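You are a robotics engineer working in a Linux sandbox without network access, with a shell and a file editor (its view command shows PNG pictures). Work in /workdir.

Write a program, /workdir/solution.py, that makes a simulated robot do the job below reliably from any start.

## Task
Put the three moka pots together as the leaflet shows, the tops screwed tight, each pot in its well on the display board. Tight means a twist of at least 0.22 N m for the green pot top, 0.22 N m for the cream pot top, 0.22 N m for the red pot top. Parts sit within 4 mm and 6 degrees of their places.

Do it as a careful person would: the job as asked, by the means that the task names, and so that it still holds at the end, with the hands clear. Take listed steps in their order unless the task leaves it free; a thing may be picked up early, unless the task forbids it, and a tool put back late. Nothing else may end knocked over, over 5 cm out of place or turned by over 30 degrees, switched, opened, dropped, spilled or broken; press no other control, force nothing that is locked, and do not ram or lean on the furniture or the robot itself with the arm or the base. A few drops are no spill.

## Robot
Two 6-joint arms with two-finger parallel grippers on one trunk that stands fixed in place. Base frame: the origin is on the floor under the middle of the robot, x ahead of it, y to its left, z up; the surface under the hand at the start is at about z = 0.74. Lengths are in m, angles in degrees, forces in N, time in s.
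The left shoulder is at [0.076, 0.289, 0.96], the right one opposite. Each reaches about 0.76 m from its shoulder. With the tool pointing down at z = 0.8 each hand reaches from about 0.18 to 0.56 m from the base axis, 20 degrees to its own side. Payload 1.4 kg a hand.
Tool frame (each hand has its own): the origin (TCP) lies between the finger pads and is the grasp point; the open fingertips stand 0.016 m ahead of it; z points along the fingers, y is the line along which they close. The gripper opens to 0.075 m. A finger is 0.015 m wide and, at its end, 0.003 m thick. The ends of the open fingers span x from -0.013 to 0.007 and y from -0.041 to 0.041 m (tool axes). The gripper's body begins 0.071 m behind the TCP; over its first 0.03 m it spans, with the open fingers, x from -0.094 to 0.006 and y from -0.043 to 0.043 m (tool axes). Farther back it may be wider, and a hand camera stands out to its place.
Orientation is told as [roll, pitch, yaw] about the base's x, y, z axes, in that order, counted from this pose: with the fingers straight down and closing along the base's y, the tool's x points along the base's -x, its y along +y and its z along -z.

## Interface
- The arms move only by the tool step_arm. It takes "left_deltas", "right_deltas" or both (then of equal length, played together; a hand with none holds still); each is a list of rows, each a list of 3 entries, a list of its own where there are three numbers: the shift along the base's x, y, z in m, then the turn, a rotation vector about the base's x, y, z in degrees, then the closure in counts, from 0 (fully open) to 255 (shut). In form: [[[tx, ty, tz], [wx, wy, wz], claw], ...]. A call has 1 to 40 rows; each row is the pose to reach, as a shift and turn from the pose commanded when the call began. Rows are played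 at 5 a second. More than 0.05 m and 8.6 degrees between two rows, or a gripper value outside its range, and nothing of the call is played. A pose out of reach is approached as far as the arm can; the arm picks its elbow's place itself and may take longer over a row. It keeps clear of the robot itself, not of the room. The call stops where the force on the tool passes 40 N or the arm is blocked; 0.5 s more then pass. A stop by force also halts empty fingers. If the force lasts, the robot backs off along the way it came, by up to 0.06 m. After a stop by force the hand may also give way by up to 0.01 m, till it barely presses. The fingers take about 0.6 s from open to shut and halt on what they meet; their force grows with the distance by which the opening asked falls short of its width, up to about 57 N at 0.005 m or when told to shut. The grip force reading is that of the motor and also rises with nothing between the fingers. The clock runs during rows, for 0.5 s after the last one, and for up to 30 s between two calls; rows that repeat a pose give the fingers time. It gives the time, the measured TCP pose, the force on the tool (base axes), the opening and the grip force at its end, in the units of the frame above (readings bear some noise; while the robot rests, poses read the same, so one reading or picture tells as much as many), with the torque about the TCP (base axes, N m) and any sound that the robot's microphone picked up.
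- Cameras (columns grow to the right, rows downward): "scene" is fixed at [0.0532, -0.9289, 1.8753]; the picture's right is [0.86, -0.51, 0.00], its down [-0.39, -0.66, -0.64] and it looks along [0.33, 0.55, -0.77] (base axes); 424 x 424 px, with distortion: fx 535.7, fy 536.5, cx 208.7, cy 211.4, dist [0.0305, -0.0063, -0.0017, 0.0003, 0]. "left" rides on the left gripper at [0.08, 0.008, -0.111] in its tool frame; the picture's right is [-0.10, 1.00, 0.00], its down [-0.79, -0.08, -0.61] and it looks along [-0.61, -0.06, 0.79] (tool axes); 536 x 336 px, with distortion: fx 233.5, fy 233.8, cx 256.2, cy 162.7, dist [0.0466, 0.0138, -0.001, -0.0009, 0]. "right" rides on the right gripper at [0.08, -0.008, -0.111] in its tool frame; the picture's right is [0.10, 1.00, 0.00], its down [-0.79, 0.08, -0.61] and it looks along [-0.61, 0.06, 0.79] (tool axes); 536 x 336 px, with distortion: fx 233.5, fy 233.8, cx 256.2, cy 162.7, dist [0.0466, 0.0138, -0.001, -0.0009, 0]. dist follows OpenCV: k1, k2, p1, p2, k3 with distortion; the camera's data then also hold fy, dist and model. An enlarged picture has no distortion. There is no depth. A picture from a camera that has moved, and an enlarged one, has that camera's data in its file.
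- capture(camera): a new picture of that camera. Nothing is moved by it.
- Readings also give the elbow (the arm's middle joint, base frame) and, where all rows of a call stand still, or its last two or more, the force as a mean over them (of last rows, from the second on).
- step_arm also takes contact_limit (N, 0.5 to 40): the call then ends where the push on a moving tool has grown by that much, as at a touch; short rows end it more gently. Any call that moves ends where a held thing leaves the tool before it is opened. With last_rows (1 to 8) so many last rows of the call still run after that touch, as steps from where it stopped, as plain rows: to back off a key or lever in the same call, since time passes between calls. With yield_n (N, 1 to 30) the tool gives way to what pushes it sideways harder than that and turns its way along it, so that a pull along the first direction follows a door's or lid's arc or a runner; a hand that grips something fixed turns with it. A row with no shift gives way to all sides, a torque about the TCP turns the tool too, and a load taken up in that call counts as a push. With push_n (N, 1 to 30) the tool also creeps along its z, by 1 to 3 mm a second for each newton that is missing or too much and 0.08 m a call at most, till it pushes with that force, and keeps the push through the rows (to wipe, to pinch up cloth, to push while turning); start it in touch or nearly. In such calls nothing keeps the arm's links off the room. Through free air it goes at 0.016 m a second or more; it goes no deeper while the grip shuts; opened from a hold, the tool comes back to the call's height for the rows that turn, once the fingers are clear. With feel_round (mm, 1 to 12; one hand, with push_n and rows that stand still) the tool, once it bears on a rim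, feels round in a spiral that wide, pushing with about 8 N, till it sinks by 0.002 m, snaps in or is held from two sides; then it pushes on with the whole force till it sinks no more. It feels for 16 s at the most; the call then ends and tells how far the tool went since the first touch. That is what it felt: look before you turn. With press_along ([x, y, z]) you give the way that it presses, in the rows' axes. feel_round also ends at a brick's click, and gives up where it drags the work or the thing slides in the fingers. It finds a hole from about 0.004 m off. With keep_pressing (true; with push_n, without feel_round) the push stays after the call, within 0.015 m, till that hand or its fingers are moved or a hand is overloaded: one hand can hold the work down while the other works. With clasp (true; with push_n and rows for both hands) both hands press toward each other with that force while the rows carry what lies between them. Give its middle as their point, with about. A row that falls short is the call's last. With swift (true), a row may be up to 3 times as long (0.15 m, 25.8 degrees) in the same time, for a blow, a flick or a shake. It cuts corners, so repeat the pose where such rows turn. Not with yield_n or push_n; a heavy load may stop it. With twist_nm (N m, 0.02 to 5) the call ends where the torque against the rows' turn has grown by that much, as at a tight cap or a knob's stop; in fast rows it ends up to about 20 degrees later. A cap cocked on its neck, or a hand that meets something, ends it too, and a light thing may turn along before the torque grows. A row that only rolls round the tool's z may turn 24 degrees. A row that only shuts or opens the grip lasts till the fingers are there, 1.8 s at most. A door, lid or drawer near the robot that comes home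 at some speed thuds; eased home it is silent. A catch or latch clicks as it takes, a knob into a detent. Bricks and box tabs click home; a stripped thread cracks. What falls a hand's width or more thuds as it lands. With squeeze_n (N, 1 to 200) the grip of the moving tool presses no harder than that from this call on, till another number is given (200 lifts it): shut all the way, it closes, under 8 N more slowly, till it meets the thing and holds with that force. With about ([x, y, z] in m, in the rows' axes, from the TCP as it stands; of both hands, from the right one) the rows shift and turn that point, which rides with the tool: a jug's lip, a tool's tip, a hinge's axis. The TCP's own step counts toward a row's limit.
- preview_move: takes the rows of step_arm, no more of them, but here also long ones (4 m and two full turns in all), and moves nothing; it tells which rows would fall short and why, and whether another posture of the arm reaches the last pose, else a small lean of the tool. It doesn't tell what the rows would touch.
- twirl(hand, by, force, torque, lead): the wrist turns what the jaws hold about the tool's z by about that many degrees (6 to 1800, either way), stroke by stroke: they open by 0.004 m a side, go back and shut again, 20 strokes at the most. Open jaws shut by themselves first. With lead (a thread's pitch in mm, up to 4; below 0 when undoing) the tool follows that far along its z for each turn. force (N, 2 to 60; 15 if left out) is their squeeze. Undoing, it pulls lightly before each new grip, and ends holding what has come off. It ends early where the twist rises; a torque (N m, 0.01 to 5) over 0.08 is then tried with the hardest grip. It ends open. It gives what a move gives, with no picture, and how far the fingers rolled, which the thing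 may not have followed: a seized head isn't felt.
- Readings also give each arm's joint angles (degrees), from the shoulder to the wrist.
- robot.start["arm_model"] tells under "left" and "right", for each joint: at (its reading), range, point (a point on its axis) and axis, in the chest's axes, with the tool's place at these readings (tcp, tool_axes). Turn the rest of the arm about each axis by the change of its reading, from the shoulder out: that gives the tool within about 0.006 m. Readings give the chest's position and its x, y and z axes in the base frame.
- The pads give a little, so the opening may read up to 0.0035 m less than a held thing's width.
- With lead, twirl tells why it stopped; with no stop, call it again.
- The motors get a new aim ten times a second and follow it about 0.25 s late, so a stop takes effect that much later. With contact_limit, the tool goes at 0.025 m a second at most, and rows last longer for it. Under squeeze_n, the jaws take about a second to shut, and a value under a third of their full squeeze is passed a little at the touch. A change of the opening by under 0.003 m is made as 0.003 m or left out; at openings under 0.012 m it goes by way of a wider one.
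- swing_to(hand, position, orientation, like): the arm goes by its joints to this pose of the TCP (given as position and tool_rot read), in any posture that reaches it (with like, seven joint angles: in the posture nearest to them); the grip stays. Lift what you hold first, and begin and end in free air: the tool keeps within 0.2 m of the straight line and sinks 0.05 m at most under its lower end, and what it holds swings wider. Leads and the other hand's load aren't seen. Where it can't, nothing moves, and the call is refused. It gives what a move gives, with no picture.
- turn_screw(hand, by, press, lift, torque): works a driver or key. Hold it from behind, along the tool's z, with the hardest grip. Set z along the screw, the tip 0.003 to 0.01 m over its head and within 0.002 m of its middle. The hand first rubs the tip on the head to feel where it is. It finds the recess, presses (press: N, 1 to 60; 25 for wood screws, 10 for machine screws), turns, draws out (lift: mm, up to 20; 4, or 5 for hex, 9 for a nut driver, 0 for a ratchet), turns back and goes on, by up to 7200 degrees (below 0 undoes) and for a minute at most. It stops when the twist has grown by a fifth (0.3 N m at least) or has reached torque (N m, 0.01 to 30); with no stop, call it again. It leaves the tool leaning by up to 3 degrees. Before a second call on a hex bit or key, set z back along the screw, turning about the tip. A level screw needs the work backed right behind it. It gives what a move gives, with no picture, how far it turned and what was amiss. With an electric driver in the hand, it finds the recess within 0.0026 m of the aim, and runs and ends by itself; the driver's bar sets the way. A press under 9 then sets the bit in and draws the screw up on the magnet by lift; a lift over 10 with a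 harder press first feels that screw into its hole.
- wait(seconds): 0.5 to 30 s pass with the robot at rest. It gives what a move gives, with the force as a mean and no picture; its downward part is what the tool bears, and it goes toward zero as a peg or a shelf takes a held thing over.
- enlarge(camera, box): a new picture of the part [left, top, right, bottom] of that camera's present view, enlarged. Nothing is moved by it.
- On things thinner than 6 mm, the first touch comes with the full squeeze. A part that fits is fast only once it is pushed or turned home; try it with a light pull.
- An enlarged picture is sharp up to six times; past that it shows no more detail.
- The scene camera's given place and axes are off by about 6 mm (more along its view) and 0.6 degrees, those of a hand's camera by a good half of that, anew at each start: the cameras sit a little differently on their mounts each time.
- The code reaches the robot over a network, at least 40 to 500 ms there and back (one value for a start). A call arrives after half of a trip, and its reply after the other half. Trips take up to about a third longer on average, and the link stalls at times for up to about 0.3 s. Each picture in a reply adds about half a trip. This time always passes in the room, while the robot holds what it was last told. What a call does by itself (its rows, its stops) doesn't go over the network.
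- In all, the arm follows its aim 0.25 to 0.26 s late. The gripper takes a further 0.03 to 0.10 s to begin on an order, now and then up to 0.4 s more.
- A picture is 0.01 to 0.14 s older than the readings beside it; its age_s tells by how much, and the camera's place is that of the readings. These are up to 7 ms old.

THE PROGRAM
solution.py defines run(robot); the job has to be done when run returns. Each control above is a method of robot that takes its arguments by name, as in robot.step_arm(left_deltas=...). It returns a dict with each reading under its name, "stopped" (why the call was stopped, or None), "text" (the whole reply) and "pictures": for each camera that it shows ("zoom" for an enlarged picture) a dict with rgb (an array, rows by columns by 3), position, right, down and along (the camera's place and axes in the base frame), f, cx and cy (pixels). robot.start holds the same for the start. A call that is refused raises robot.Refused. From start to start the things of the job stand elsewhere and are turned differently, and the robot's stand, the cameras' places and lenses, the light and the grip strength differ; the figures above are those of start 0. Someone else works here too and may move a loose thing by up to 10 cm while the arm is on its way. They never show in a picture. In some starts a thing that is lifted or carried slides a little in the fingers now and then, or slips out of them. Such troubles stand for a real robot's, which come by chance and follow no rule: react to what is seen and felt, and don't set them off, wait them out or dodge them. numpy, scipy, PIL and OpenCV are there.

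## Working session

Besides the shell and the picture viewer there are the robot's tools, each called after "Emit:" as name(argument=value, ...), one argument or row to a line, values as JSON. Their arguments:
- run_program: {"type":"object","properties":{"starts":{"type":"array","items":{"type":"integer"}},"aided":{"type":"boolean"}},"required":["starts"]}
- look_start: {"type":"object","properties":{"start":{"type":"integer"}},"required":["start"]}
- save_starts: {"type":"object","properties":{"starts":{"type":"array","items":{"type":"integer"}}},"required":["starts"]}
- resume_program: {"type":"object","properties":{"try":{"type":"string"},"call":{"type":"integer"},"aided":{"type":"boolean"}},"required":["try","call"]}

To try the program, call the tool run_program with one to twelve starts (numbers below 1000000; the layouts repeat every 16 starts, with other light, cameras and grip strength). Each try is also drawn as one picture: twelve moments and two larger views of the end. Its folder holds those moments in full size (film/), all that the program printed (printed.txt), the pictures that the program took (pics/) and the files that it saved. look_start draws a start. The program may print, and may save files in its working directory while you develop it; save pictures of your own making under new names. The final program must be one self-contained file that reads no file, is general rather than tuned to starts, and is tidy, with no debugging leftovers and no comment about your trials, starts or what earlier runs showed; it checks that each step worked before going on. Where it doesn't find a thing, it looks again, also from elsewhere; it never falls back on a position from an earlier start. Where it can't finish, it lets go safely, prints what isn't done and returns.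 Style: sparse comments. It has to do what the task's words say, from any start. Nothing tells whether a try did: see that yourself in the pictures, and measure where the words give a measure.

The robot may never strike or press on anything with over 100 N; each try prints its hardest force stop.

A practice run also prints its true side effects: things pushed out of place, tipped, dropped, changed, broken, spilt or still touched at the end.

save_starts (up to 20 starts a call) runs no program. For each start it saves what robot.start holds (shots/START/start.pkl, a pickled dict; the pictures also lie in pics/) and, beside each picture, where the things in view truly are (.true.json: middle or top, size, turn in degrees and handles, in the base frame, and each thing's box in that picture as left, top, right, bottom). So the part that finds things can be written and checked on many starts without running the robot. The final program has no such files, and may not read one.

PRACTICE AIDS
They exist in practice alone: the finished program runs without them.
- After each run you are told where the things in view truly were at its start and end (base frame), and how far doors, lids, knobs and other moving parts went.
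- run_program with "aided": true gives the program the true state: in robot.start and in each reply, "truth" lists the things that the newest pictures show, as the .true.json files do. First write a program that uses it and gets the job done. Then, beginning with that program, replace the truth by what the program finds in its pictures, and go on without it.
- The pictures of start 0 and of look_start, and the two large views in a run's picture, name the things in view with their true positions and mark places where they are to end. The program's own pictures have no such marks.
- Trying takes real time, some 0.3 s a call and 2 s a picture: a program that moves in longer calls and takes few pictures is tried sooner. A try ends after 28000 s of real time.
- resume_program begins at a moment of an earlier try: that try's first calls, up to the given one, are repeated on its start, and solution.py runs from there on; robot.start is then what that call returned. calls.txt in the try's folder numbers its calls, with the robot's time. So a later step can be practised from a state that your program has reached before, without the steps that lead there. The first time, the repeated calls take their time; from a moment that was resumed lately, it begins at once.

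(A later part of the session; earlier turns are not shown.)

```bash
cd /workdir && cat src/h_room.py src/i_plan.py
```

```text
AREA = np.array([(*xy, TABLE + z) for xy in GRID[25:-30:16, 30:-30:16].reshape(-1, 2) for z in (0, 0.07)])
RACK_FEET = {"funnel": (0, 0.006), "plate": (0.018,)}
ANY_FOOT = (0, 0.006, 0.012, 0.019)
CLOSE = (135, 15, 403, 183)


class Room:
    """What is known of the robot's errors and of the things."""

    def __init__(self, robot):
        self.robot, self.estimate = robot, Filter()
        self.arms = [Arm(robot, self.estimate, name) for name in ("left", "right")]
        self.scene = Camera(self.estimate, robot, "scene")
        self.scene.put(View(robot.start["pictures"]["scene"]).given, spread(6, 6, 6, 0.5, 0.5, 0.5))
        self.board, self.leaflet = Frame(self.estimate, Board()), Frame(self.estimate, Leaflet())
        self.pots = [{kind: Frame(self.estimate, Round(kind, size)) for kind in KINDS} for size in range(3)]
        self.parts = [part for pot in self.pots for part in pot.values()]
        self.things, self.known = [self.leaflet, self.board, *self.parts], []
        self.feet = {part: RACK_FEET.get(part.shape.kind, (0,)) for part in self.parts}

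    def nearest_arm(self, point):
        return min(self.arms, key=lambda arm: norm(point - arm.chain.base))

    def hidden_by(self, arm, q):
        """The share of the table that the scene camera misses with the arm at these angles."""
        view = View(self.robot.start["pictures"]["scene"])
        view.cover([apply(inv(view.given), corners) for corners in arm.solids(q)])
        return 1 - sample(view.clear, view.project(apply(inv(view.given), AREA))).mean()

    def overview(self):
        view = self.scene.mosaic(AREA)
        view.cover([apply(inv(view.given), corners) for arm in self.arms for corners in arm.solids()])
        return Shot(view, self.scene)

    def placed(self):
        """All things that stand somewhere, the lost ones where they were seen last."""
        return [thing for thing in self.things if thing.local is not None and not thing.held]

    def lose(self, *things):
        self.known = [thing for thing in self.known if thing not in things]
        for thing in things:
            if isinstance(thing.parent, Frame):
                thing.put(thing.pose, np.zeros((6, 6)))

    def masked(self, shots):
        return [shot.without(part for part in self.parts if part in self.known) for shot in shots]

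    def adopt(self, shots, guesses, least):
        """Gives each thing the guessed place that the pictures bear out best, unless another has it."""
        scores = [judge(shots, thing.shape, T, self.known, 4 if thing is self.board else 2) for thing, T, _ in guesses]
        adopted = []
        for score, (thing, T, cov) in sorted(zip(scores, guesses), key=lambda s: -s[0]):
            vacant = all(norm((T[:3, 3] - o.at)[:2]) > 0.8 * (thing.shape.radius + o.shape.radius) for o in adopted)
            if score > least and vacant and thing not in adopted:
                adopted.append(thing.put(T, cov))
        self.known += adopted

    def standing(self, shots, part):
        feet = self.feet[part]
        cov = spread(10, 10, 3, 1, 1, 0) if len(feet) > 1 else spread(10, 10, 0.3, 0.05, 0.05, 0)
        return [(part, T, cov) for foot in feet for T in round_guesses(shots, part.shape, TABLE + foot)]

    def identify(self, shots, wanted):
        self.lose(*wanted)
        cov, rest = spread(10, 10, 0.3, 0.05, 0.05, 1.5), self.masked(shots)
        if self.leaflet in wanted:
            guesses = [leaflet_guess(some, self.leaflet.shape) for some in (shots[:1], shots)]
            self.adopt(shots, [(self.leaflet, T, cov) for T in guesses], -1)
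        if self.board in wanted:
            self.adopt(shots, [(self.board, T, cov) for T in board_guesses(shots, self.board.shape)], 0.25)
        self.adopt(rest, [guess for part in self.parts if part in wanted for guess in self.standing(rest, part)], 0.33)
        self.learn(shots)

    def calibrate(self, arm, shots):
        """Learns an arm's errors anew, beginning with the picture that lets all of them fit best."""
        arm.chain.forget()
        start, outcomes = self.estimate.state(), []
        for k in range(len(shots)):
            self.estimate.restore(*start)
            sights = [sight for shot in shots[k:] + shots[:k] for sight in self.learn([shot], handles=False).values()]
            outcomes.append((sum(s.quality * s.share for s in sights if s.credible), self.estimate.state()))
        self.estimate.restore(*max(outcomes, key=lambda outcome: outcome[0])[1])

    def retrieve(self, shots, part, seat, under):
        """Finds a lost part near its last place: in its seat, where it hides what is under it, standing or lying."""
        sight = self.learn(shots).get(self.board)
        if sight and sight.share > 0.5 and not sight.credible:
            self.lose(self.board)
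        if norm((part.at - seat)[:2]) < 0.05:
            bare = 0.4 if under is self.board else judge(shots, under.shape, under.pose, set(self.known) - {under}, 2)
            self.adopt(shots, [(part, above(T, part.shape.neck * norm(T[:2, 2])), spread(2, 2, 2.5, 4, 4, 0))
                               for T in tilted(pose(seat), part.mark)], max(bare, 0.3) + 0.07)
        rest, self.feet[part] = self.masked(shots), ANY_FOOT
        guesses = [guess for guess in self.standing(rest, part) if norm(guess[1][:2, 3] - part.at[:2]) < 0.2]
        if part not in self.known:
            self.adopt(rest, guesses, 0.5)
        if part not in self.known:
            guesses += [(part, T, spread(4, 4, 3, 6, 6, 6)) for lean in part.shape.leans for foot in (0, Board.height)
                        for T in lying_guesses(rest, part.shape, lean, (*part.at[:2], TABLE + foot))]
            self.adopt(rest, guesses, 0.3)
        self.learn(shots)

    def learn(self, shots, doubted=(), handles=True):
        sights, things = {}, [thing for thing in self.known if thing is not self.leaflet]
        for shot in shots:
            for thing, sight in shot.observe(things, doubted).items():
                if sight.credible or thing not in sights:
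                    sights[thing] = sight
        for thing, sight in sights.items():
            if handles and sight.credible and thing.shape.kind == "top":
                turn, contrast = handle_turn(shots, thing)
                if contrast > 0.25:
                    thing.local = thing.local @ pose(R=rot_z(turn))
        return sights

    def look(self, arm, at, box=None):
        """Learns from a new picture, which has to show these things; gives the poorest quality of their fits."""
        shot = Shot(arm.picture(box), arm.camera)
        sights = self.learn([shot], [thing for thing in at if not thing.held], box is None)

        def amiss(thing):
            return thing in sights and sights[thing].share > 0.25 and not sights[thing].credible

        for thing in filter(amiss, at):
            self.estimate.loosen(thing, spread(5, 5, 0, 0, 0, 1) if thing is self.board else spread(5, 5, 4, 6, 6, 6))
            arm.chain.drift(0.1)
            sights = self.learn([shot], [thing], box is None)
            if amiss(thing):
                self.lose(thing)
                raise Trouble(f"the {thing.shape.name} is not where it was")
        return min(sights[thing].quality * sights[thing].credible if thing in sights else 0.0 for thing in at)

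    def load(self, arm):
        return next((apply(part.local, part.shape.hull) for part in self.parts if part.parent is arm.chain), None)

    def clearance(self, poses, gap, load=None, ignore=()):
        """For each pose of a hand, the least distance from it and its load to anything else."""
        centres, radii = Gripper(gap).balls()
        if load is not None:
            centres, radii = np.vstack([centres, load]), np.vstack([radii, np.zeros((len(load), 1))])
        pts = np.array([apply(T, centres) for T in poses])
        from_chest = pts - self.robot.start["chest position"]
        distances = [np.max([from_chest[..., 0] - 0.15, np.abs(from_chest[..., 1]) - 0.4, from_chest[..., 2] + 0.07], 0),
                     pts[..., 2] - TABLE + 0.1 * (radii[:, 0] == 0)]
        distances += [thing.shape.distance(apply(inv(thing.pose), pts))
                      for thing in self.placed() if thing not in ignore]
        return (np.min(distances, 0) - radii[:, 0]).min(1)


# ---------------------------------------------------------------- planning

class Handling:
    """How a part is held, and how it sits on the thing under it; the table is in mm."""

    def __init__(self, room, part):
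        shape, pot = part.shape, room.pots[part.shape.size]
        n, h = 1000 * shape.neck, 1000 * shape.height
        under = {"funnel": "boiler", "plate": "funnel", "top": "boiler", "lid": "top"}.get(shape.kind)
        # fingertips' depth, gap on the part and off it, how deep it sits, and how far above that it enters,
        # is let go, counts as stuck
        *lengths, self.squeeze, self.max_tilt = {
            "boiler": (9, 2 * n, 2 * n + 20, 6, 6, -1, 2.2, 25, 60),
            "funnel": (5, 2 * n - 2, 2 * n + 18, h - 1.2, h, 6.5, 13, 22, 60),
            "plate": (5.5, 2 * n - 1.8, 2 * n + 18, 2.8, 3, 1, 5, 7, 40),
            "top": (18, 2.3 * n - 18, 2.3 * n - 33, 4, 10, -1, 2.2, 200, 40),
            "lid": (13, 16, 40, 5, 5, -0.5, 2.4, 20, 50),
        }[shape.kind]
        self.depth, self.width, self.free, sunk, self.entry, self.short, self.stuck = np.array(lengths) / 1000
        self.part, self.pot, self.board, self.inside = part, pot, room.board, shape.kind == "top"
        self.free = min(self.free, Gripper.opening)
        self.base = pot[under] if under else room.board
        self.offset = (self.base.shape.height - sunk) * UP + (0 if under else Board.wells[shape.size])
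        self.thread = 0.006 * self.inside
        self.press, self.mounted, self.failures = 0.004, False, 0

    def done(self):
        return self.mounted and self.part.parent is self.base

    def stack(self):
        """The board and the parts of this pot that are in their seats."""
        return [self.board] + [part for part in self.pot.values() if isinstance(part.parent, Frame)]

    def seat(self):
        return apply(self.base.pose, self.offset)

    def beneath(self):
        """What the part stands on or in, if it is at its seat."""
        return self.stack() if norm((self.part.at - self.seat())[:2]) < self.part.shape.radius else []

    def grasp(self, yaw, tilt):
        """The hand's pose on the part; a top is held from inside, by its rim."""
        height = self.part.shape.height - (0 if self.inside else self.depth)
        if self.beneath():
            height = max(height, self.base.at[2] + self.base.shape.height + 0.001 - self.part.at[2])
        anchor = np.array([0.007, 0, self.depth - Gripper.tip] if self.inside else [0, 0, -Gripper.tip])
        anchor += (-0.0085 * math.sin(tilt), 0, 0.01 * max(0.0, 0.7 - math.cos(tilt)))
        R = righting(self.part.pose).T @ rot_z(yaw) @ rot_y(-tilt)
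        return pose(apply(self.part.pose, height * UP), R) @ pose(-anchor)

    def rise(self):
        """How far the part stands above the fingertips that hold it."""
        return self.depth + self.part.shape.radius * norm(self.part.pose[:2, 2])

    def misfit(self, screwed=False):
        """How far the part's rim is from its place, and the height along the thread that this is counted from."""
        off = apply(inv(self.base.pose) @ self.part.pose, self.part.mark) - self.part.mark - self.offset
        height = -self.thread if screwed else float(np.clip(off[2], -self.thread, 0))
        return off - height * UP, height

    def sits(self, screwed=False):
        off, level = self.misfit(screwed)[0], self.part.pose[:3, 2] @ self.base.pose[:3, 2]
        return not self.part.held and norm(off[:2]) < 0.0032 and abs(off[2]) < 0.0025 and level > math.cos(4.5 * DEG)

    def settle(self, screwed=False):
        """From now on the part rides on its base."""
        off, height = self.misfit(screwed)
        turn = rot_z(yaw_of(inv(self.base.pose) @ self.part.pose))
        self.part.put(pose(self.offset + (*off[:2], height), turn), spread(0.6, 0.6, 0.3, 0.5, 0.5, 0), self.base)

    def cocked(self):
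        return self.part.shape.kind == "funnel" and not self.part.held and norm(self.misfit()[0][:2]) < 0.008

    def askew(self):
        return wrap(yaw_of(self.part.pose) - yaw_of(self.board.pose))

    def holds(self, gap):
        return -0.004 < gap - self.width < (0.006 if self.inside else 0.002)

    def hand(self, in_hand, spot, yaw):
        """The hand's pose that brings the part it holds to a spot, or to its seat if that is None."""
        point, lean = spot or (self.seat(), 0)
        R = rot_z(-yaw_of(righting(in_hand))) @ righting(in_hand)
        return pose(point, rot_z(yaw)) @ self.part.shape.rest(lean) @ pose(-R @ in_hand[:3, 3], R)


def stations(T, entry):
    """The two poses on the way down to T from which the hand looks."""
    near = above(T, entry + 0.012)
    return near @ pose(0.05 * UP), near


Plan = namedtuple("Plan", "cost arm yaw tilt")
MARGIN = DEG * np.array([5, 5, 9, 3, 20, 6])
ROLLS = DEG * np.arange(-110, 111, 10)


class Planner:
    def __init__(self, room):
        self.room = room
        self.rack, self.table = [], None

    def note_table(self):
        """The table is known to reach as far as things stand on it; the rack is where the plates begin."""
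        room = self.room
        self.rack = [pot["plate"].at[:2] + (0.03, 0) for pot in room.pots if pot["plate"] in room.known]
        feet = [apply(thing.pose, thing.shape.foot)[:, :2] for thing in room.known]
        self.table = cv2.convexHull(np.vstack(feet).astype(np.float32))

    def stance(self, arm, point, hand_at, entry, gap, load, ignore, reserve=1.0, rolls=ROLLS):
        """The cost and the yaw of the best way to come down on a point."""
        options = [(math.inf, 0.0)]
        for yaw in arm.chain.heading(point) + rolls:
            poses = [hand_at(yaw), *stations(hand_at(yaw), entry)]
            angles = (arm.chain.angles_for(T, reserve * MARGIN) for T in poses if abs(T[2, 1]) < 0.1)
            angles = list(itertools.takewhile(lambda q: q is not None, angles))
            clear = self.room.clearance(poses, gap, load, ignore).min() if len(angles) == len(poses) else 0
            if clear > 0.004 * reserve:
                elbow, lean, roll = np.min(angles, 0)[2] / DEG, *np.abs(angles[0][4:]) / DEG
                options.append((0.1 * roll + 0.3 * lean + 0.5 * max(0, -30 - elbow) + 3000 * max(0, 0.015 - clear), yaw))
        return min(options)

    def put_stance(self, arm, how, in_hand, spot, reserve=1.0):
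        """A part that is laid on its side is turned with its mouth away from the arm."""
        point, lean = spot or (how.seat(), 0)
        entry, ignore = (0, []) if spot else (how.entry, how.stack())
        return self.stance(arm, point, functools.partial(how.hand, in_hand, spot), entry, max(how.width, how.free),
                           apply(in_hand, how.part.shape.hull), [how.part, *ignore], reserve,
                           ROLLS[lean * np.cos(ROLLS) >= 0.15 * abs(lean)])

    def spots(self, how, arm):
        """Free places on the table, each with a lean for the part; those that suit the arm at the seat too come first."""
        shape = how.part.shape
        pts = np.array([(x, y, TABLE) for x in np.arange(0.23, 0.6, 0.015) for y in np.arange(-0.55, 0.55, 0.015)])
        inside = np.array([cv2.pointPolygonTest(self.table, p[:2], True) for p in pts])
        free = [thing.shape.distance(apply(inv(thing.pose), pts)) for thing in self.room.placed() if thing is not how.part]
        free += [np.linalg.norm(pts[:, :2] - xy, axis=1) - 0.09 for xy in self.rack]
        pts = pts[(np.min(free, 0) > shape.radius + 0.015) & (inside > shape.radius - 0.01)]
        bases = [a.chain.base[:2] for a in (arm, self.room.nearest_arm(how.seat()))]
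        points = [point for some in (bases, bases[:1])
                  for point in sorted(pts, key=lambda p: max(abs(norm(p[:2] - base) - 0.3) for base in some))[:42:7]]
        leans = [0, shape.leans[0], -shape.leans[0]] if shape.leans and toppled(how.part.pose) else [0]
        return [(point, lean) for lean in leans for point in points]

    def grasps(self, how):
        part, gap = how.part, max(how.width, how.free)
        tilts = range(-120, 141, 5) if toppled(part.pose) else range(0, how.max_tilt + 1, 5)
        for tilt, arm in itertools.product(sorted(tilts, key=abs), self.room.arms):
            grasp = functools.partial(how.grasp, tilt=tilt * DEG)
            cost, yaw = self.stance(arm, part.at, grasp, how.rise(), gap, None, [part, *how.beneath()])
            if cost < math.inf:
                yield Plan(abs(tilt) + cost, arm, yaw, tilt * DEG)

    def taking(self, how):
        """The best grasp that brings a part to its seat or, failing that, to a place for a second grasp."""
        best, grasps = Plan(math.inf, None, None, None), list(self.grasps(how))
        for spot in [None] + self.spots(how, self.room.nearest_arm(how.part.at)):
            for plan in grasps:
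                if plan.cost < best.cost:
                    in_hand = inv(how.grasp(plan.yaw, plan.tilt)) @ how.part.pose
                    cost = plan.cost + self.put_stance(plan.arm, how, in_hand, spot)[0]
                    best = plan._replace(cost=cost) if cost < best.cost else best
            if best.arm:
                return best
        raise Trouble(f"no way was found to take the {how.part.shape.name}")

    def putting(self, arm, how, spots):
        """The first of the spots (None is the seat) where the held part can be put, with the yaw for it."""
        for spot in spots:
            cost, yaw = self.put_stance(arm, how, how.part.local, spot, 0.6)
            if cost < math.inf:
                return spot, yaw
        raise Trouble(f"no way was found to put the {how.part.shape.name} down")

    def beside(self, arm, T):
        """A pose near T from which what lies under T is seen from the side, past any held part."""
        load = self.room.load(arm)
        for side, back in ((0.1, 0.03), (0.12, 0.08), (0.07, 0)):
            for aside in sorted((T @ pose((0, y, back)) for y in (-side, side)), key=lambda P: norm(P[:3, 3] - arm.pose[:3, 3])):
                if arm.chain.angles_for(aside, MARGIN) is not None and self.room.clearance([aside], arm.gap, load)[0] > 0.025:
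                    return aside
        return T

    def turning(self, how):
        """The arm for turning a top on its boiler, with the yaw that a stroke begins at and its length."""
        options = []
        for arm in self.room.arms:
            yaws = arm.chain.heading(how.part.at) + DEG * np.arange(100, -101, -10)
            poses = [[T, stations(T, how.depth)[1]] for T in (how.grasp(yaw, 0) for yaw in yaws)]
            fine = [all(arm.chain.angles_for(T, MARGIN) is not None for T in pair)
                    and self.room.clearance(pair, how.width, None, [how.part]).min() > 0.008 for pair in poses]
            for (run,) in ndimage.find_objects(ndimage.label(fine)[0]):
                span = yaws[run][0] - yaws[run][-1]
                options.append((span / norm(how.part.at - arm.chain.base), arm, yaws[run][0], span))
        if not options or max(option[3] for option in options) < 60 * DEG:
            raise Trouble(f"no way was found to turn the {how.part.shape.name}")
        return max(options, key=lambda option: option[0])[1:]

    @staticmethod
    def raised(chain, q, z):
        """The angles with the hand lifted to z, and drawn in as far as that needs."""
        T = chain.truly(q)
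        if z < T[2, 3] + 0.003:
            return q
        inward = unit((chain.base - T[:3, 3]) * (1, 1, 0))
        tries = (chain.angles_for(pose(d * inward) @ above(T, z - T[2, 3]), MARGIN / 2) for d in np.arange(0, 0.2, 0.01))
        return next((angles for angles in tries if angles is not None), q)

    def route(self, arm, end):
        """The lowest way to these angles that keeps the hand and its load clear of everything."""
        chain, start = arm.chain, arm.chain.solve(arm.command)
        load = self.room.load(arm)
        ends = np.array([chain.truly(q)[:3, 3] for q in (start, end)])
        best = (-math.inf, None)
        for z in np.arange(ends[:, 2].min(), 1.06, 0.02):
            stops = [start, self.raised(chain, start, z), self.raised(chain, end, z), end]
            poses = np.array([chain.truly(q) for a, b in zip(stops, stops[1:])
                              for q in np.linspace(a, b, 2 + int(np.abs(b - a).max() / DEG / 2))])
            allowance = np.maximum(0.03 - np.linalg.norm(poses[:, None, :3, 3] - ends, axis=2).min(1), 0)
            clear = (self.room.clearance(poses, arm.gap, load) + allowance).min()
            best = max(best, (clear - 0.02 * (z - 0.9), stops[1:]), key=lambda option: option[0])
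            if clear > 0.022:
                break
        if best[0] < 0.006:
            raise Trouble(f"no free way was found for the {arm.name} arm")
        return best[1]
```

```bash
cd /workdir && for s in 66 67 68 69; do echo == $s; grep "DROP\|retrieve\|TROUBLE\|NOT SEATED\|END" runs/025_start$s/log.txt | grep -v "on purpose" | cut -c1-200 | head -36; done
```

```text
== 66
#52 p29 t101 TROUBLE in play stopped in row 7 (left hand): the held thing left the tool; the commanded pose is now the measured one
#52 p29 t101 EVENT DROP large boiler [ 367.5  131.3  804.9]
#72 p37 t121 retrieve True large boiler [255.7 -13.7 753.9] tilt 0.5 yaw -0 | err [-135.3 -189.7   17.9] tilt 16 yaw -79
#80 p39 t174 TROUBLE in hold the fingers missed the large boiler
#99 p47 t195 retrieve False large boiler [267.1 -26.5 735.6] tilt 9.7 yaw 2 | err [-123.9 -202.5   -0.4] tilt 16 yaw -79
#139 p74 t270 TROUBLE in mount the large boiler was not found
#152 p76 t324 EVENT DROP medium boiler [ 228.3  298.8  782.6]
#172 p84 t346 retrieve True medium boiler [ 223.   296.6  739.2] tilt 0.4 yaw -0 | err [-13.   12.6  -0.8] tilt 0 yaw 77
#305 p120 t530 TROUBLE in mount the medium boiler did not go into its place
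#439 p156 t701 TROUBLE in mount the medium boiler did not go into its place
#451 p158 t720 EVENT DROP small boiler [ 398.2  201.7  784.8]
#471 p166 t739 retrieve True small boiler [ 437.4  214.2  738.7] tilt 0.1 yaw -0 | err [-12.6  15.2  -1.3] tilt 0 yaw -153
#510 p180 t799 retrieve False large boiler [267.1 -29.3 735.6] tilt 9.7 yaw 2 | err [ -72.9 -220.3   -2.4] tilt 18 yaw -103
#550 p207 t871 TROUBLE in mount the large boiler was not found
#685 p243 t1075 TROUBLE in mount the medium boiler did not go into its place
#700 p245 t1100 EVENT DROP small funnel [422.8 -13.  785.9]
#720 p253 t1120 retrieve True small funnel [ 408.3   24.5  734.7] tilt 60.6 | err [-38.7  73.5   5.7] tilt 61 yaw -104
#720 p253 t1120 TROUBLE in taking no way was found to take the small funnel
#722 p253 t1153 TROUBLE in taking no way was found to take the small funnel
#724 p253 t1156 TROUBLE in taking no way was found to take the small funnel
#727 p253 t1163 END cpu 746 ['small funnel [ 150.6 -158.4  -32.2] tilt 61 yaw -7', 'small plate [114.6 -49.4 -44.4] tilt 0 yaw 7', 'medium boiler [-36.6 251.6 -12. ] tilt 0 yaw 203', 'medium funnel [2
== 67
#50 p26 t115 EVENT DROP large boiler [396.5 -66.9 785.5]
#70 p34 t143 retrieve True large boiler [380.7 -63.8 758.7] tilt 0.0 yaw 0 | err [ 0.7 12.2 -0.3] tilt 0 yaw -90
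#102 p42 t212 EVENT DROP medium boiler [ 336.3  159.6  783.7]
#122 p50 t240 retrieve True medium boiler [ 344.8  160.3  739.4] tilt 0.2 yaw 0 | err [-2.2 12.3 -0.6] tilt 0 yaw -118
#156 p58 t311 EVENT DROP small boiler [ 492.4   92.5  782.2]
#176 p66 t340 retrieve True small boiler [ 439.6  249.7  773.3] tilt 101.7 yaw -146 | err [ 18.6  26.7  49.3] tilt 102 yaw 89
#187 p68 t395 TROUBLE in play stopped in row 11 (left hand): the held thing left the tool; the commanded pose is now the measured one
#205 p76 t421 retrieve True small boiler [ 359.7  270.1  772.4] tilt 102.3 yaw -136 | err [ 14.7  30.1  53.4] tilt 102 yaw -37
#217 p79 t475 TROUBLE in look the small boiler is not where it was
#239 p87 t514 retrieve True small boiler [ 383.8  219.1  738.9] tilt 0.3 yaw 0 | err [-3.2 12.1 -1.1] tilt 0 yaw -78
#272 p95 t587 EVENT DROP large funnel [ 556.9 -111.7  782.9]
#292 p103 t613 retrieve True large funnel [546.7 -87.1 756.3] tilt 52.4 | err [ 25.7  40.9  25.3] tilt 34 yaw -88
#326 p111 t714 EVENT DROP medium funnel [ 567.8   69.7  779.2]
#346 p119 t740 retrieve True medium funnel [ 569.7   71.1  740.4] tilt 0.1 | err [-2.3 14.1  0.4] tilt 0 yaw -60
#381 p127 t822 EVENT DROP small funnel [ 523.2 -121.8  785.8]
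#401 p135 t848 retrieve True small funnel [ 522.9 -121.9  746.5] tilt 0.5 | err [  0.9  14.1   0.5] tilt 0 yaw -87
#435 p143 t922 EVENT DROP large plate [ 456.4 -194.1  783.1]
#455 p151 t948 retrieve True large plate [ 516.9 -281.   737.2] tilt 0.2 | err [ 65.9 -74.   -1.8] tilt 8 yaw -84
#462 p153 t980 TROUBLE in pick something is in the way at the large plate
#464 p153 t986 TROUBLE in taking no way was found to take the large plate
#478 p155 t1008 EVENT DROP medium plate [ 491.1 -105.7  782.1]
#498 p163 t1036 retrieve True medium plate [ 487.9 -106.1  758.6] tilt 0.6 | err [-0.1 13.9  0.6] tilt 0 yaw -88
#532 p171 t1106 EVENT DROP small plate [452.5  -3.7 782.9]
#552 p179 t1133 retrieve True small plate [439.1  -3.6 745.2] tilt 0.7 | err [-0.9 13.4  8.2] tilt 26 yaw -90
#555 p180 t1156 TROUBLE in pick a pose is out of the right arm's reach
#578 p186 t1190 TROUBLE in taking no way was found to take the large plate
#581 p186 t1200 END cpu 515 ['large plate [ 92.5  10.1 -79.4] tilt 8 yaw 8']
== 68
#50 p27 t108 EVENT DROP large boiler [361.6 -41.5 781.3]
#70 p35 t131 retrieve True large boiler [355.9 -35.7 758.6] tilt 0.1 yaw 0 | err [ 6.9  3.3 -0.4] tilt 0 yaw -86
#102 p43 t192 EVENT DROP medium boiler [ 302.9  130.   781.3]
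#122 p51 t215 retrieve True medium boiler [ 275.1  137.9  739.6] tilt 0.2 yaw 0 | err [ 6.1  3.9 -0.4] tilt 0 yaw -47
#159 p59 t292 EVENT DROP small boiler [ 419.2   35.   786.2]
#179 p67 t315 retrieve True small boiler [ 411.9   54.5  739.1] tilt 0.3 yaw 0 | err [ 6.9  3.5 -0.9] tilt 0 yaw -92
#215 p75 t385 EVENT DROP large funnel [ 499.8 -139.1  787.2]
#235 p83 t407 retrieve True large funnel [ 499.3 -137.4  746. ] tilt 0.7 | err [ 5.3  3.6  0. ] tilt 0 yaw -92
#269 p91 t477 EVENT DROP medium funnel [511.  -44.2 783.2]
#289 p99 t498 retrieve True medium funnel [512.4 -45.4 746. ] tilt 0.3 | err [ 5.4  3.6 -0. ] tilt 0 yaw -92
#323 p107 t561 EVENT DROP small funnel [ 444.8 -110.3  786.4]
#343 p115 t584 retrieve True small funnel [ 426.8 -123.3  743.4] tilt 62.0 | err [ 10.8  22.7  27.4] tilt 62 yaw -176
#343 p115 t584 TROUBLE in taking no way was found to take the small funnel
#345 p115 t617 TROUBLE in taking no way was found to take the small funnel
#347 p115 t620 TROUBLE in taking no way was found to take the small funnel
#362 p117 t647 EVENT DROP large plate [ 420.2 -210.3  788.4]
#382 p125 t668 retrieve True large plate [473.6 -19.5 745.7] tilt 0.6 | err [  70.6  194.5    6.7] tilt 4 yaw -91
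#388 p127 t698 TROUBLE in look the large plate is not where it was
#407 p135 t729 retrieve True large plate [ 409.6 -210.4  741.6] tilt 2.5 | err [ 6.6  3.6  2.6] tilt 4 yaw -91
#435 p142 t778 TROUBLE in look the medium plate is not where it was
#454 p150 t802 retrieve True medium plate [415.6 -96.8 742.1] tilt 4.3 | err [ 6.6  3.2  2.1] tilt 173 yaw 4
#465 p152 t834 EVENT DROP medium plate [ 408.8 -100.7  783.2]
#485 p160 t857 retrieve True medium plate [404.3 -98.7 738.5] tilt 1.3 | err [ 6.3  3.3 -1.5] tilt 180 yaw 3
#485 p160 t857 TROUBLE in taking no way was found to take the medium plate
#487 p160 t873 TROUBLE in taking no way was found to take the medium plate
#490 p160 t882 END cpu 395 ['small funnel [ 104.6 -133.9  -45.2] tilt 62 yaw -85', 'small plate [155.6 -16.9 -44.4] tilt 0 yaw -1', 'medium plate [ 88.9  40.1 -70.4] tilt 180 yaw 94']
== 69
#46 p22 t112 EVENT DROP large boiler [ 401.5  128.1  783.4]
#66 p30 t138 retrieve True large boiler [ 379.    97.   798.4] tilt 101.7 yaw 74 | err [-22.  -32.   59.4] tilt 28 yaw 162
#69 p31 t175 TROUBLE in look the large boiler is not where it was
#88 p39 t209 retrieve True large boiler [ 388.2  130.   751.2] tilt 0.9 yaw -0 | err [-12.8   1.   12.2] tilt 28 yaw 162
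#121 p47 t302 EVENT DROP medium boiler [ 306.6  134.7  783. ]
#141 p55 t329 retrieve True medium boiler [ 283.   138.8  739.1] tilt 0.4 yaw 0 | err [-1.  -2.2 -0.9] tilt 0 yaw -90
#175 p63 t401 EVENT DROP small boiler [ 420.8   79.3  783.3]
#195 p71 t428 retrieve True small boiler [ 410.3   73.7  739. ] tilt 0.4 yaw 0 | err [-0.7 -3.3 -1. ] tilt 0 yaw -93
#231 p79 t501 EVENT DROP large funnel [444.5 -68.4 784.9]
#251 p87 t527 retrieve True large funnel [443.9 -68.8 745.7] tilt 0.3 | err [-1.1 -3.8 -0.3] tilt 0 yaw 96
#285 p95 t594 EVENT DROP medium funnel [527.7 -99.4 782.7]
#305 p103 t620 retrieve True medium funnel [526.  -93.9 761.8] tilt 80.1 | err [ 16.  -20.9  33.8] tilt 82 yaw -116
#366 p117 t763 EVENT DROP small funnel [396.6 -48.1 785.5]
#386 p125 t789 retrieve True small funnel [396.4 -49.8 740.1] tilt 0.4 | err [-1.6 -2.8  0.1] tilt 0 yaw -66
#421 p133 t859 EVENT DROP large plate [ 446.7 -206.9  783.2]
#441 p141 t885 retrieve True large plate [ 446.2 -206.4  757.4] tilt 0.7 | err [-1.8 -2.4 -0.6] tilt 0 yaw -90
#476 p149 t958 EVENT DROP medium plate [ 452.  -127.3  783.2]
#496 p157 t984 retrieve True medium plate [ 452.9 -129.4  758. ] tilt 0.7 | err [-2.1 -2.4  0. ] tilt 0 yaw -84
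#530 p165 t1048 EVENT DROP small plate [441.8 -36.8 783.6]
#550 p173 t1075 retrieve True small plate [408.8 -28.5 742.3] tilt 1.6 | err [-1.2 -2.5  3.3] tilt 172 yaw -111
#571 p179 t1122  NOT SEATED small plate [ 0.3 -0.1  3.2] 1.7 base small funnel [ 325.2   22.5  761. ] tilt 0.3 | err [-0.8 -2.5 -0. ] tilt 0 yaw -102
#574 p180 t1126  NOT SEATED small plate [ 0.1 -0.5  3.2] 1.5 base small funnel [ 325.2   22.5  761. ] tilt 0.3 | err [-0.8 -2.5 -0. ] tilt 0 yaw -102
#596 p186 t1166  NOT SEATED small plate [-0.4  0.5  3.1] 1.5 base small funnel [ 325.2   22.3  761. ] tilt 0.3 | err [-1.8 -3.7 -0. ] tilt 0 yaw -102
#599 p187 t1170  NOT SEATED small plate [-0.4 -0.7  4. ] 1.4 base small funnel [ 325.2   22.3  761. ] tilt 0.3 | err [-1.8 -3.7 -0. ] tilt 0 yaw -102
#620 p193 t1200  NOT SEATED small plate [-1.8  0.1  3. ] 3.2 base small funnel [ 325.3   22.5  761. ] tilt 0.2 | err [-1.7 -3.5 -0. ] tilt 0 yaw -102
#623 p194 t1204  NOT SEATED small plate [-1.1 -0.9  3.5] 3.0 base small funnel [ 325.3   22.5  761. ] tilt 0.2 | err [-1.7 -3.5 -0. ] tilt 0 yaw -102
#645 p200 t1240 END cpu 544 ['small plate [-2.2  0.1  2.6] tilt 180 yaw 16']
```

View /workdir/runs/025_start68/film.png

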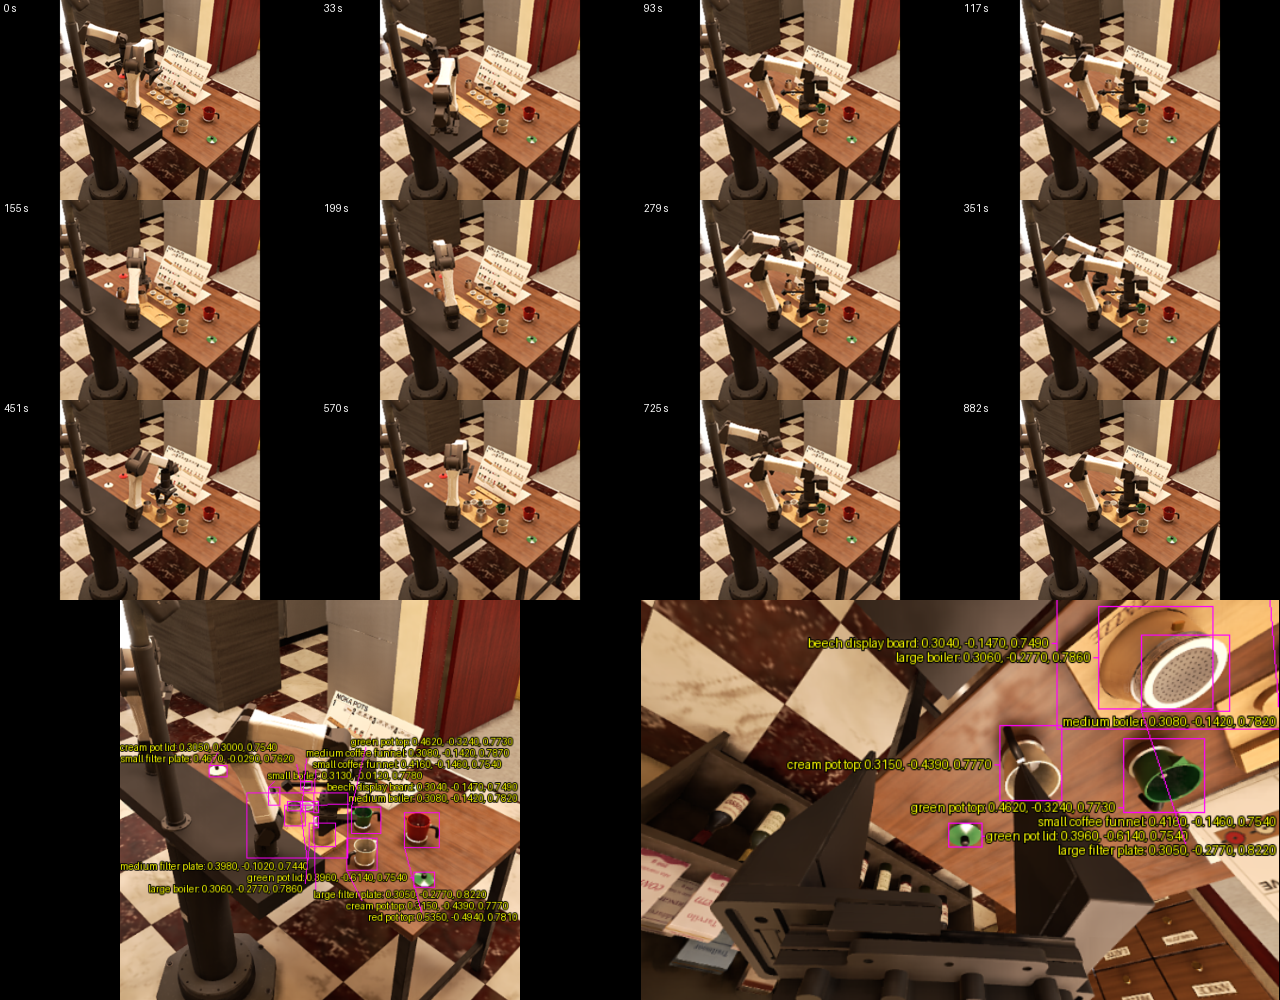

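```bash
cd /workdir && grep "left the tool\|slipped\|GAP" runs/0[12]*/log.txt | cut -c1-200 | head -20; echo; grep "not where it was" runs/02*/log.txt | cut -c1-120 | head -40
```

```text
runs/020_start39/log.txt:#316 p114 t470 TROUBLE in mount the small plate slipped
runs/022_start43/log.txt:#138 p49 t221 EVENT {'stopped': 'stopped in row 3 (right hand): the held thing left the tool; the commanded pose is now the measured one', 'stopped in row 3 (right hand)': 'th
runs/022_start43/log.txt:#138 p49 t221 TROUBLE in play stopped in row 3 (right hand): the held thing left the tool; the commanded pose is now the measured one
runs/023_start49/log.txt:#224 p76 t389   GAP 50.2 -> 50.9
runs/023_start53/log.txt:#70 p30 t134 EVENT {'stopped': 'stopped in row 4 (left hand): the held thing left the tool; the commanded pose is now the measured one', 'stopped in row 4 (left hand)': 'the h
runs/023_start53/log.txt:#70 p30 t134 TROUBLE in play stopped in row 4 (left hand): the held thing left the tool; the commanded pose is now the measured one
runs/025_start66/log.txt:#52 p29 t101 EVENT {'stopped': 'stopped in row 7 (left hand): the held thing left the tool; the commanded pose is now the measured one', 'stopped in row 7 (left hand)': 'the h
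runs/025_start66/log.txt:#52 p29 t101 TROUBLE in play stopped in row 7 (left hand): the held thing left the tool; the commanded pose is now the measured one
runs/025_start67/log.txt:#187 p68 t395 EVENT {'stopped': 'stopped in row 11 (left hand): the held thing left the tool; the commanded pose is now the measured one', 'stopped in row 11 (left hand)': 'th
runs/025_start67/log.txt:#187 p68 t395 TROUBLE in play stopped in row 11 (left hand): the held thing left the tool; the commanded pose is now the measured one
runs/025_start67/log.txt:#216 p78 t475   GAP 46.5 -> 45.6

runs/020_start32/log.txt:#720 p201 t1357 TROUBLE in look the green top is not where it was
runs/020_start32/log.txt:#751 p210 t1418 TROUBLE in look the green top is not where it was
runs/020_start35/log.txt:#521 p151 t874 TROUBLE in look the cream top is not where it was
runs/020_start35/log.txt:#650 p224 t1081 TROUBLE in look the green top is not where it was
runs/020_start39/log.txt:#67 p33 t118 TROUBLE in look the medium boiler is not where it was
runs/020_start39/log.txt:#277 p89 t406 TROUBLE in look the small funnel is not where it was
runs/021_start33/log.txt:#165 p56 t296 TROUBLE in look the medium funnel is not where it was
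runs/022_start44/log.txt:#261 p84 t401 TROUBLE in look the red top is not where it was
runs/023_start49/log.txt:#45 p28 t97 TROUBLE in look the large boiler is not where it was
runs/023_start53/log.txt:#423 p106 t736 TROUBLE in look the cream top is not where it was
runs/023_start54/log.txt:#68 p33 t144 TROUBLE in look the medium boiler is not where it was
runs/025_start64/log.txt:#173 p95 t362 TROUBLE in look the medium boiler is not where it was
runs/025_start65/log.txt:#144 p55 t242 TROUBLE in look the small boiler is not where it was
runs/025_start67/log.txt:#217 p79 t475 TROUBLE in look the small boiler is not where it was
runs/025_start68/log.txt:#388 p127 t698 TROUBLE in look the large plate is not where it was
runs/025_start68/log.txt:#435 p142 t778 TROUBLE in look the medium plate is not where it was
runs/025_start69/log.txt:#69 p31 t175 TROUBLE in look the large boiler is not where it was
```

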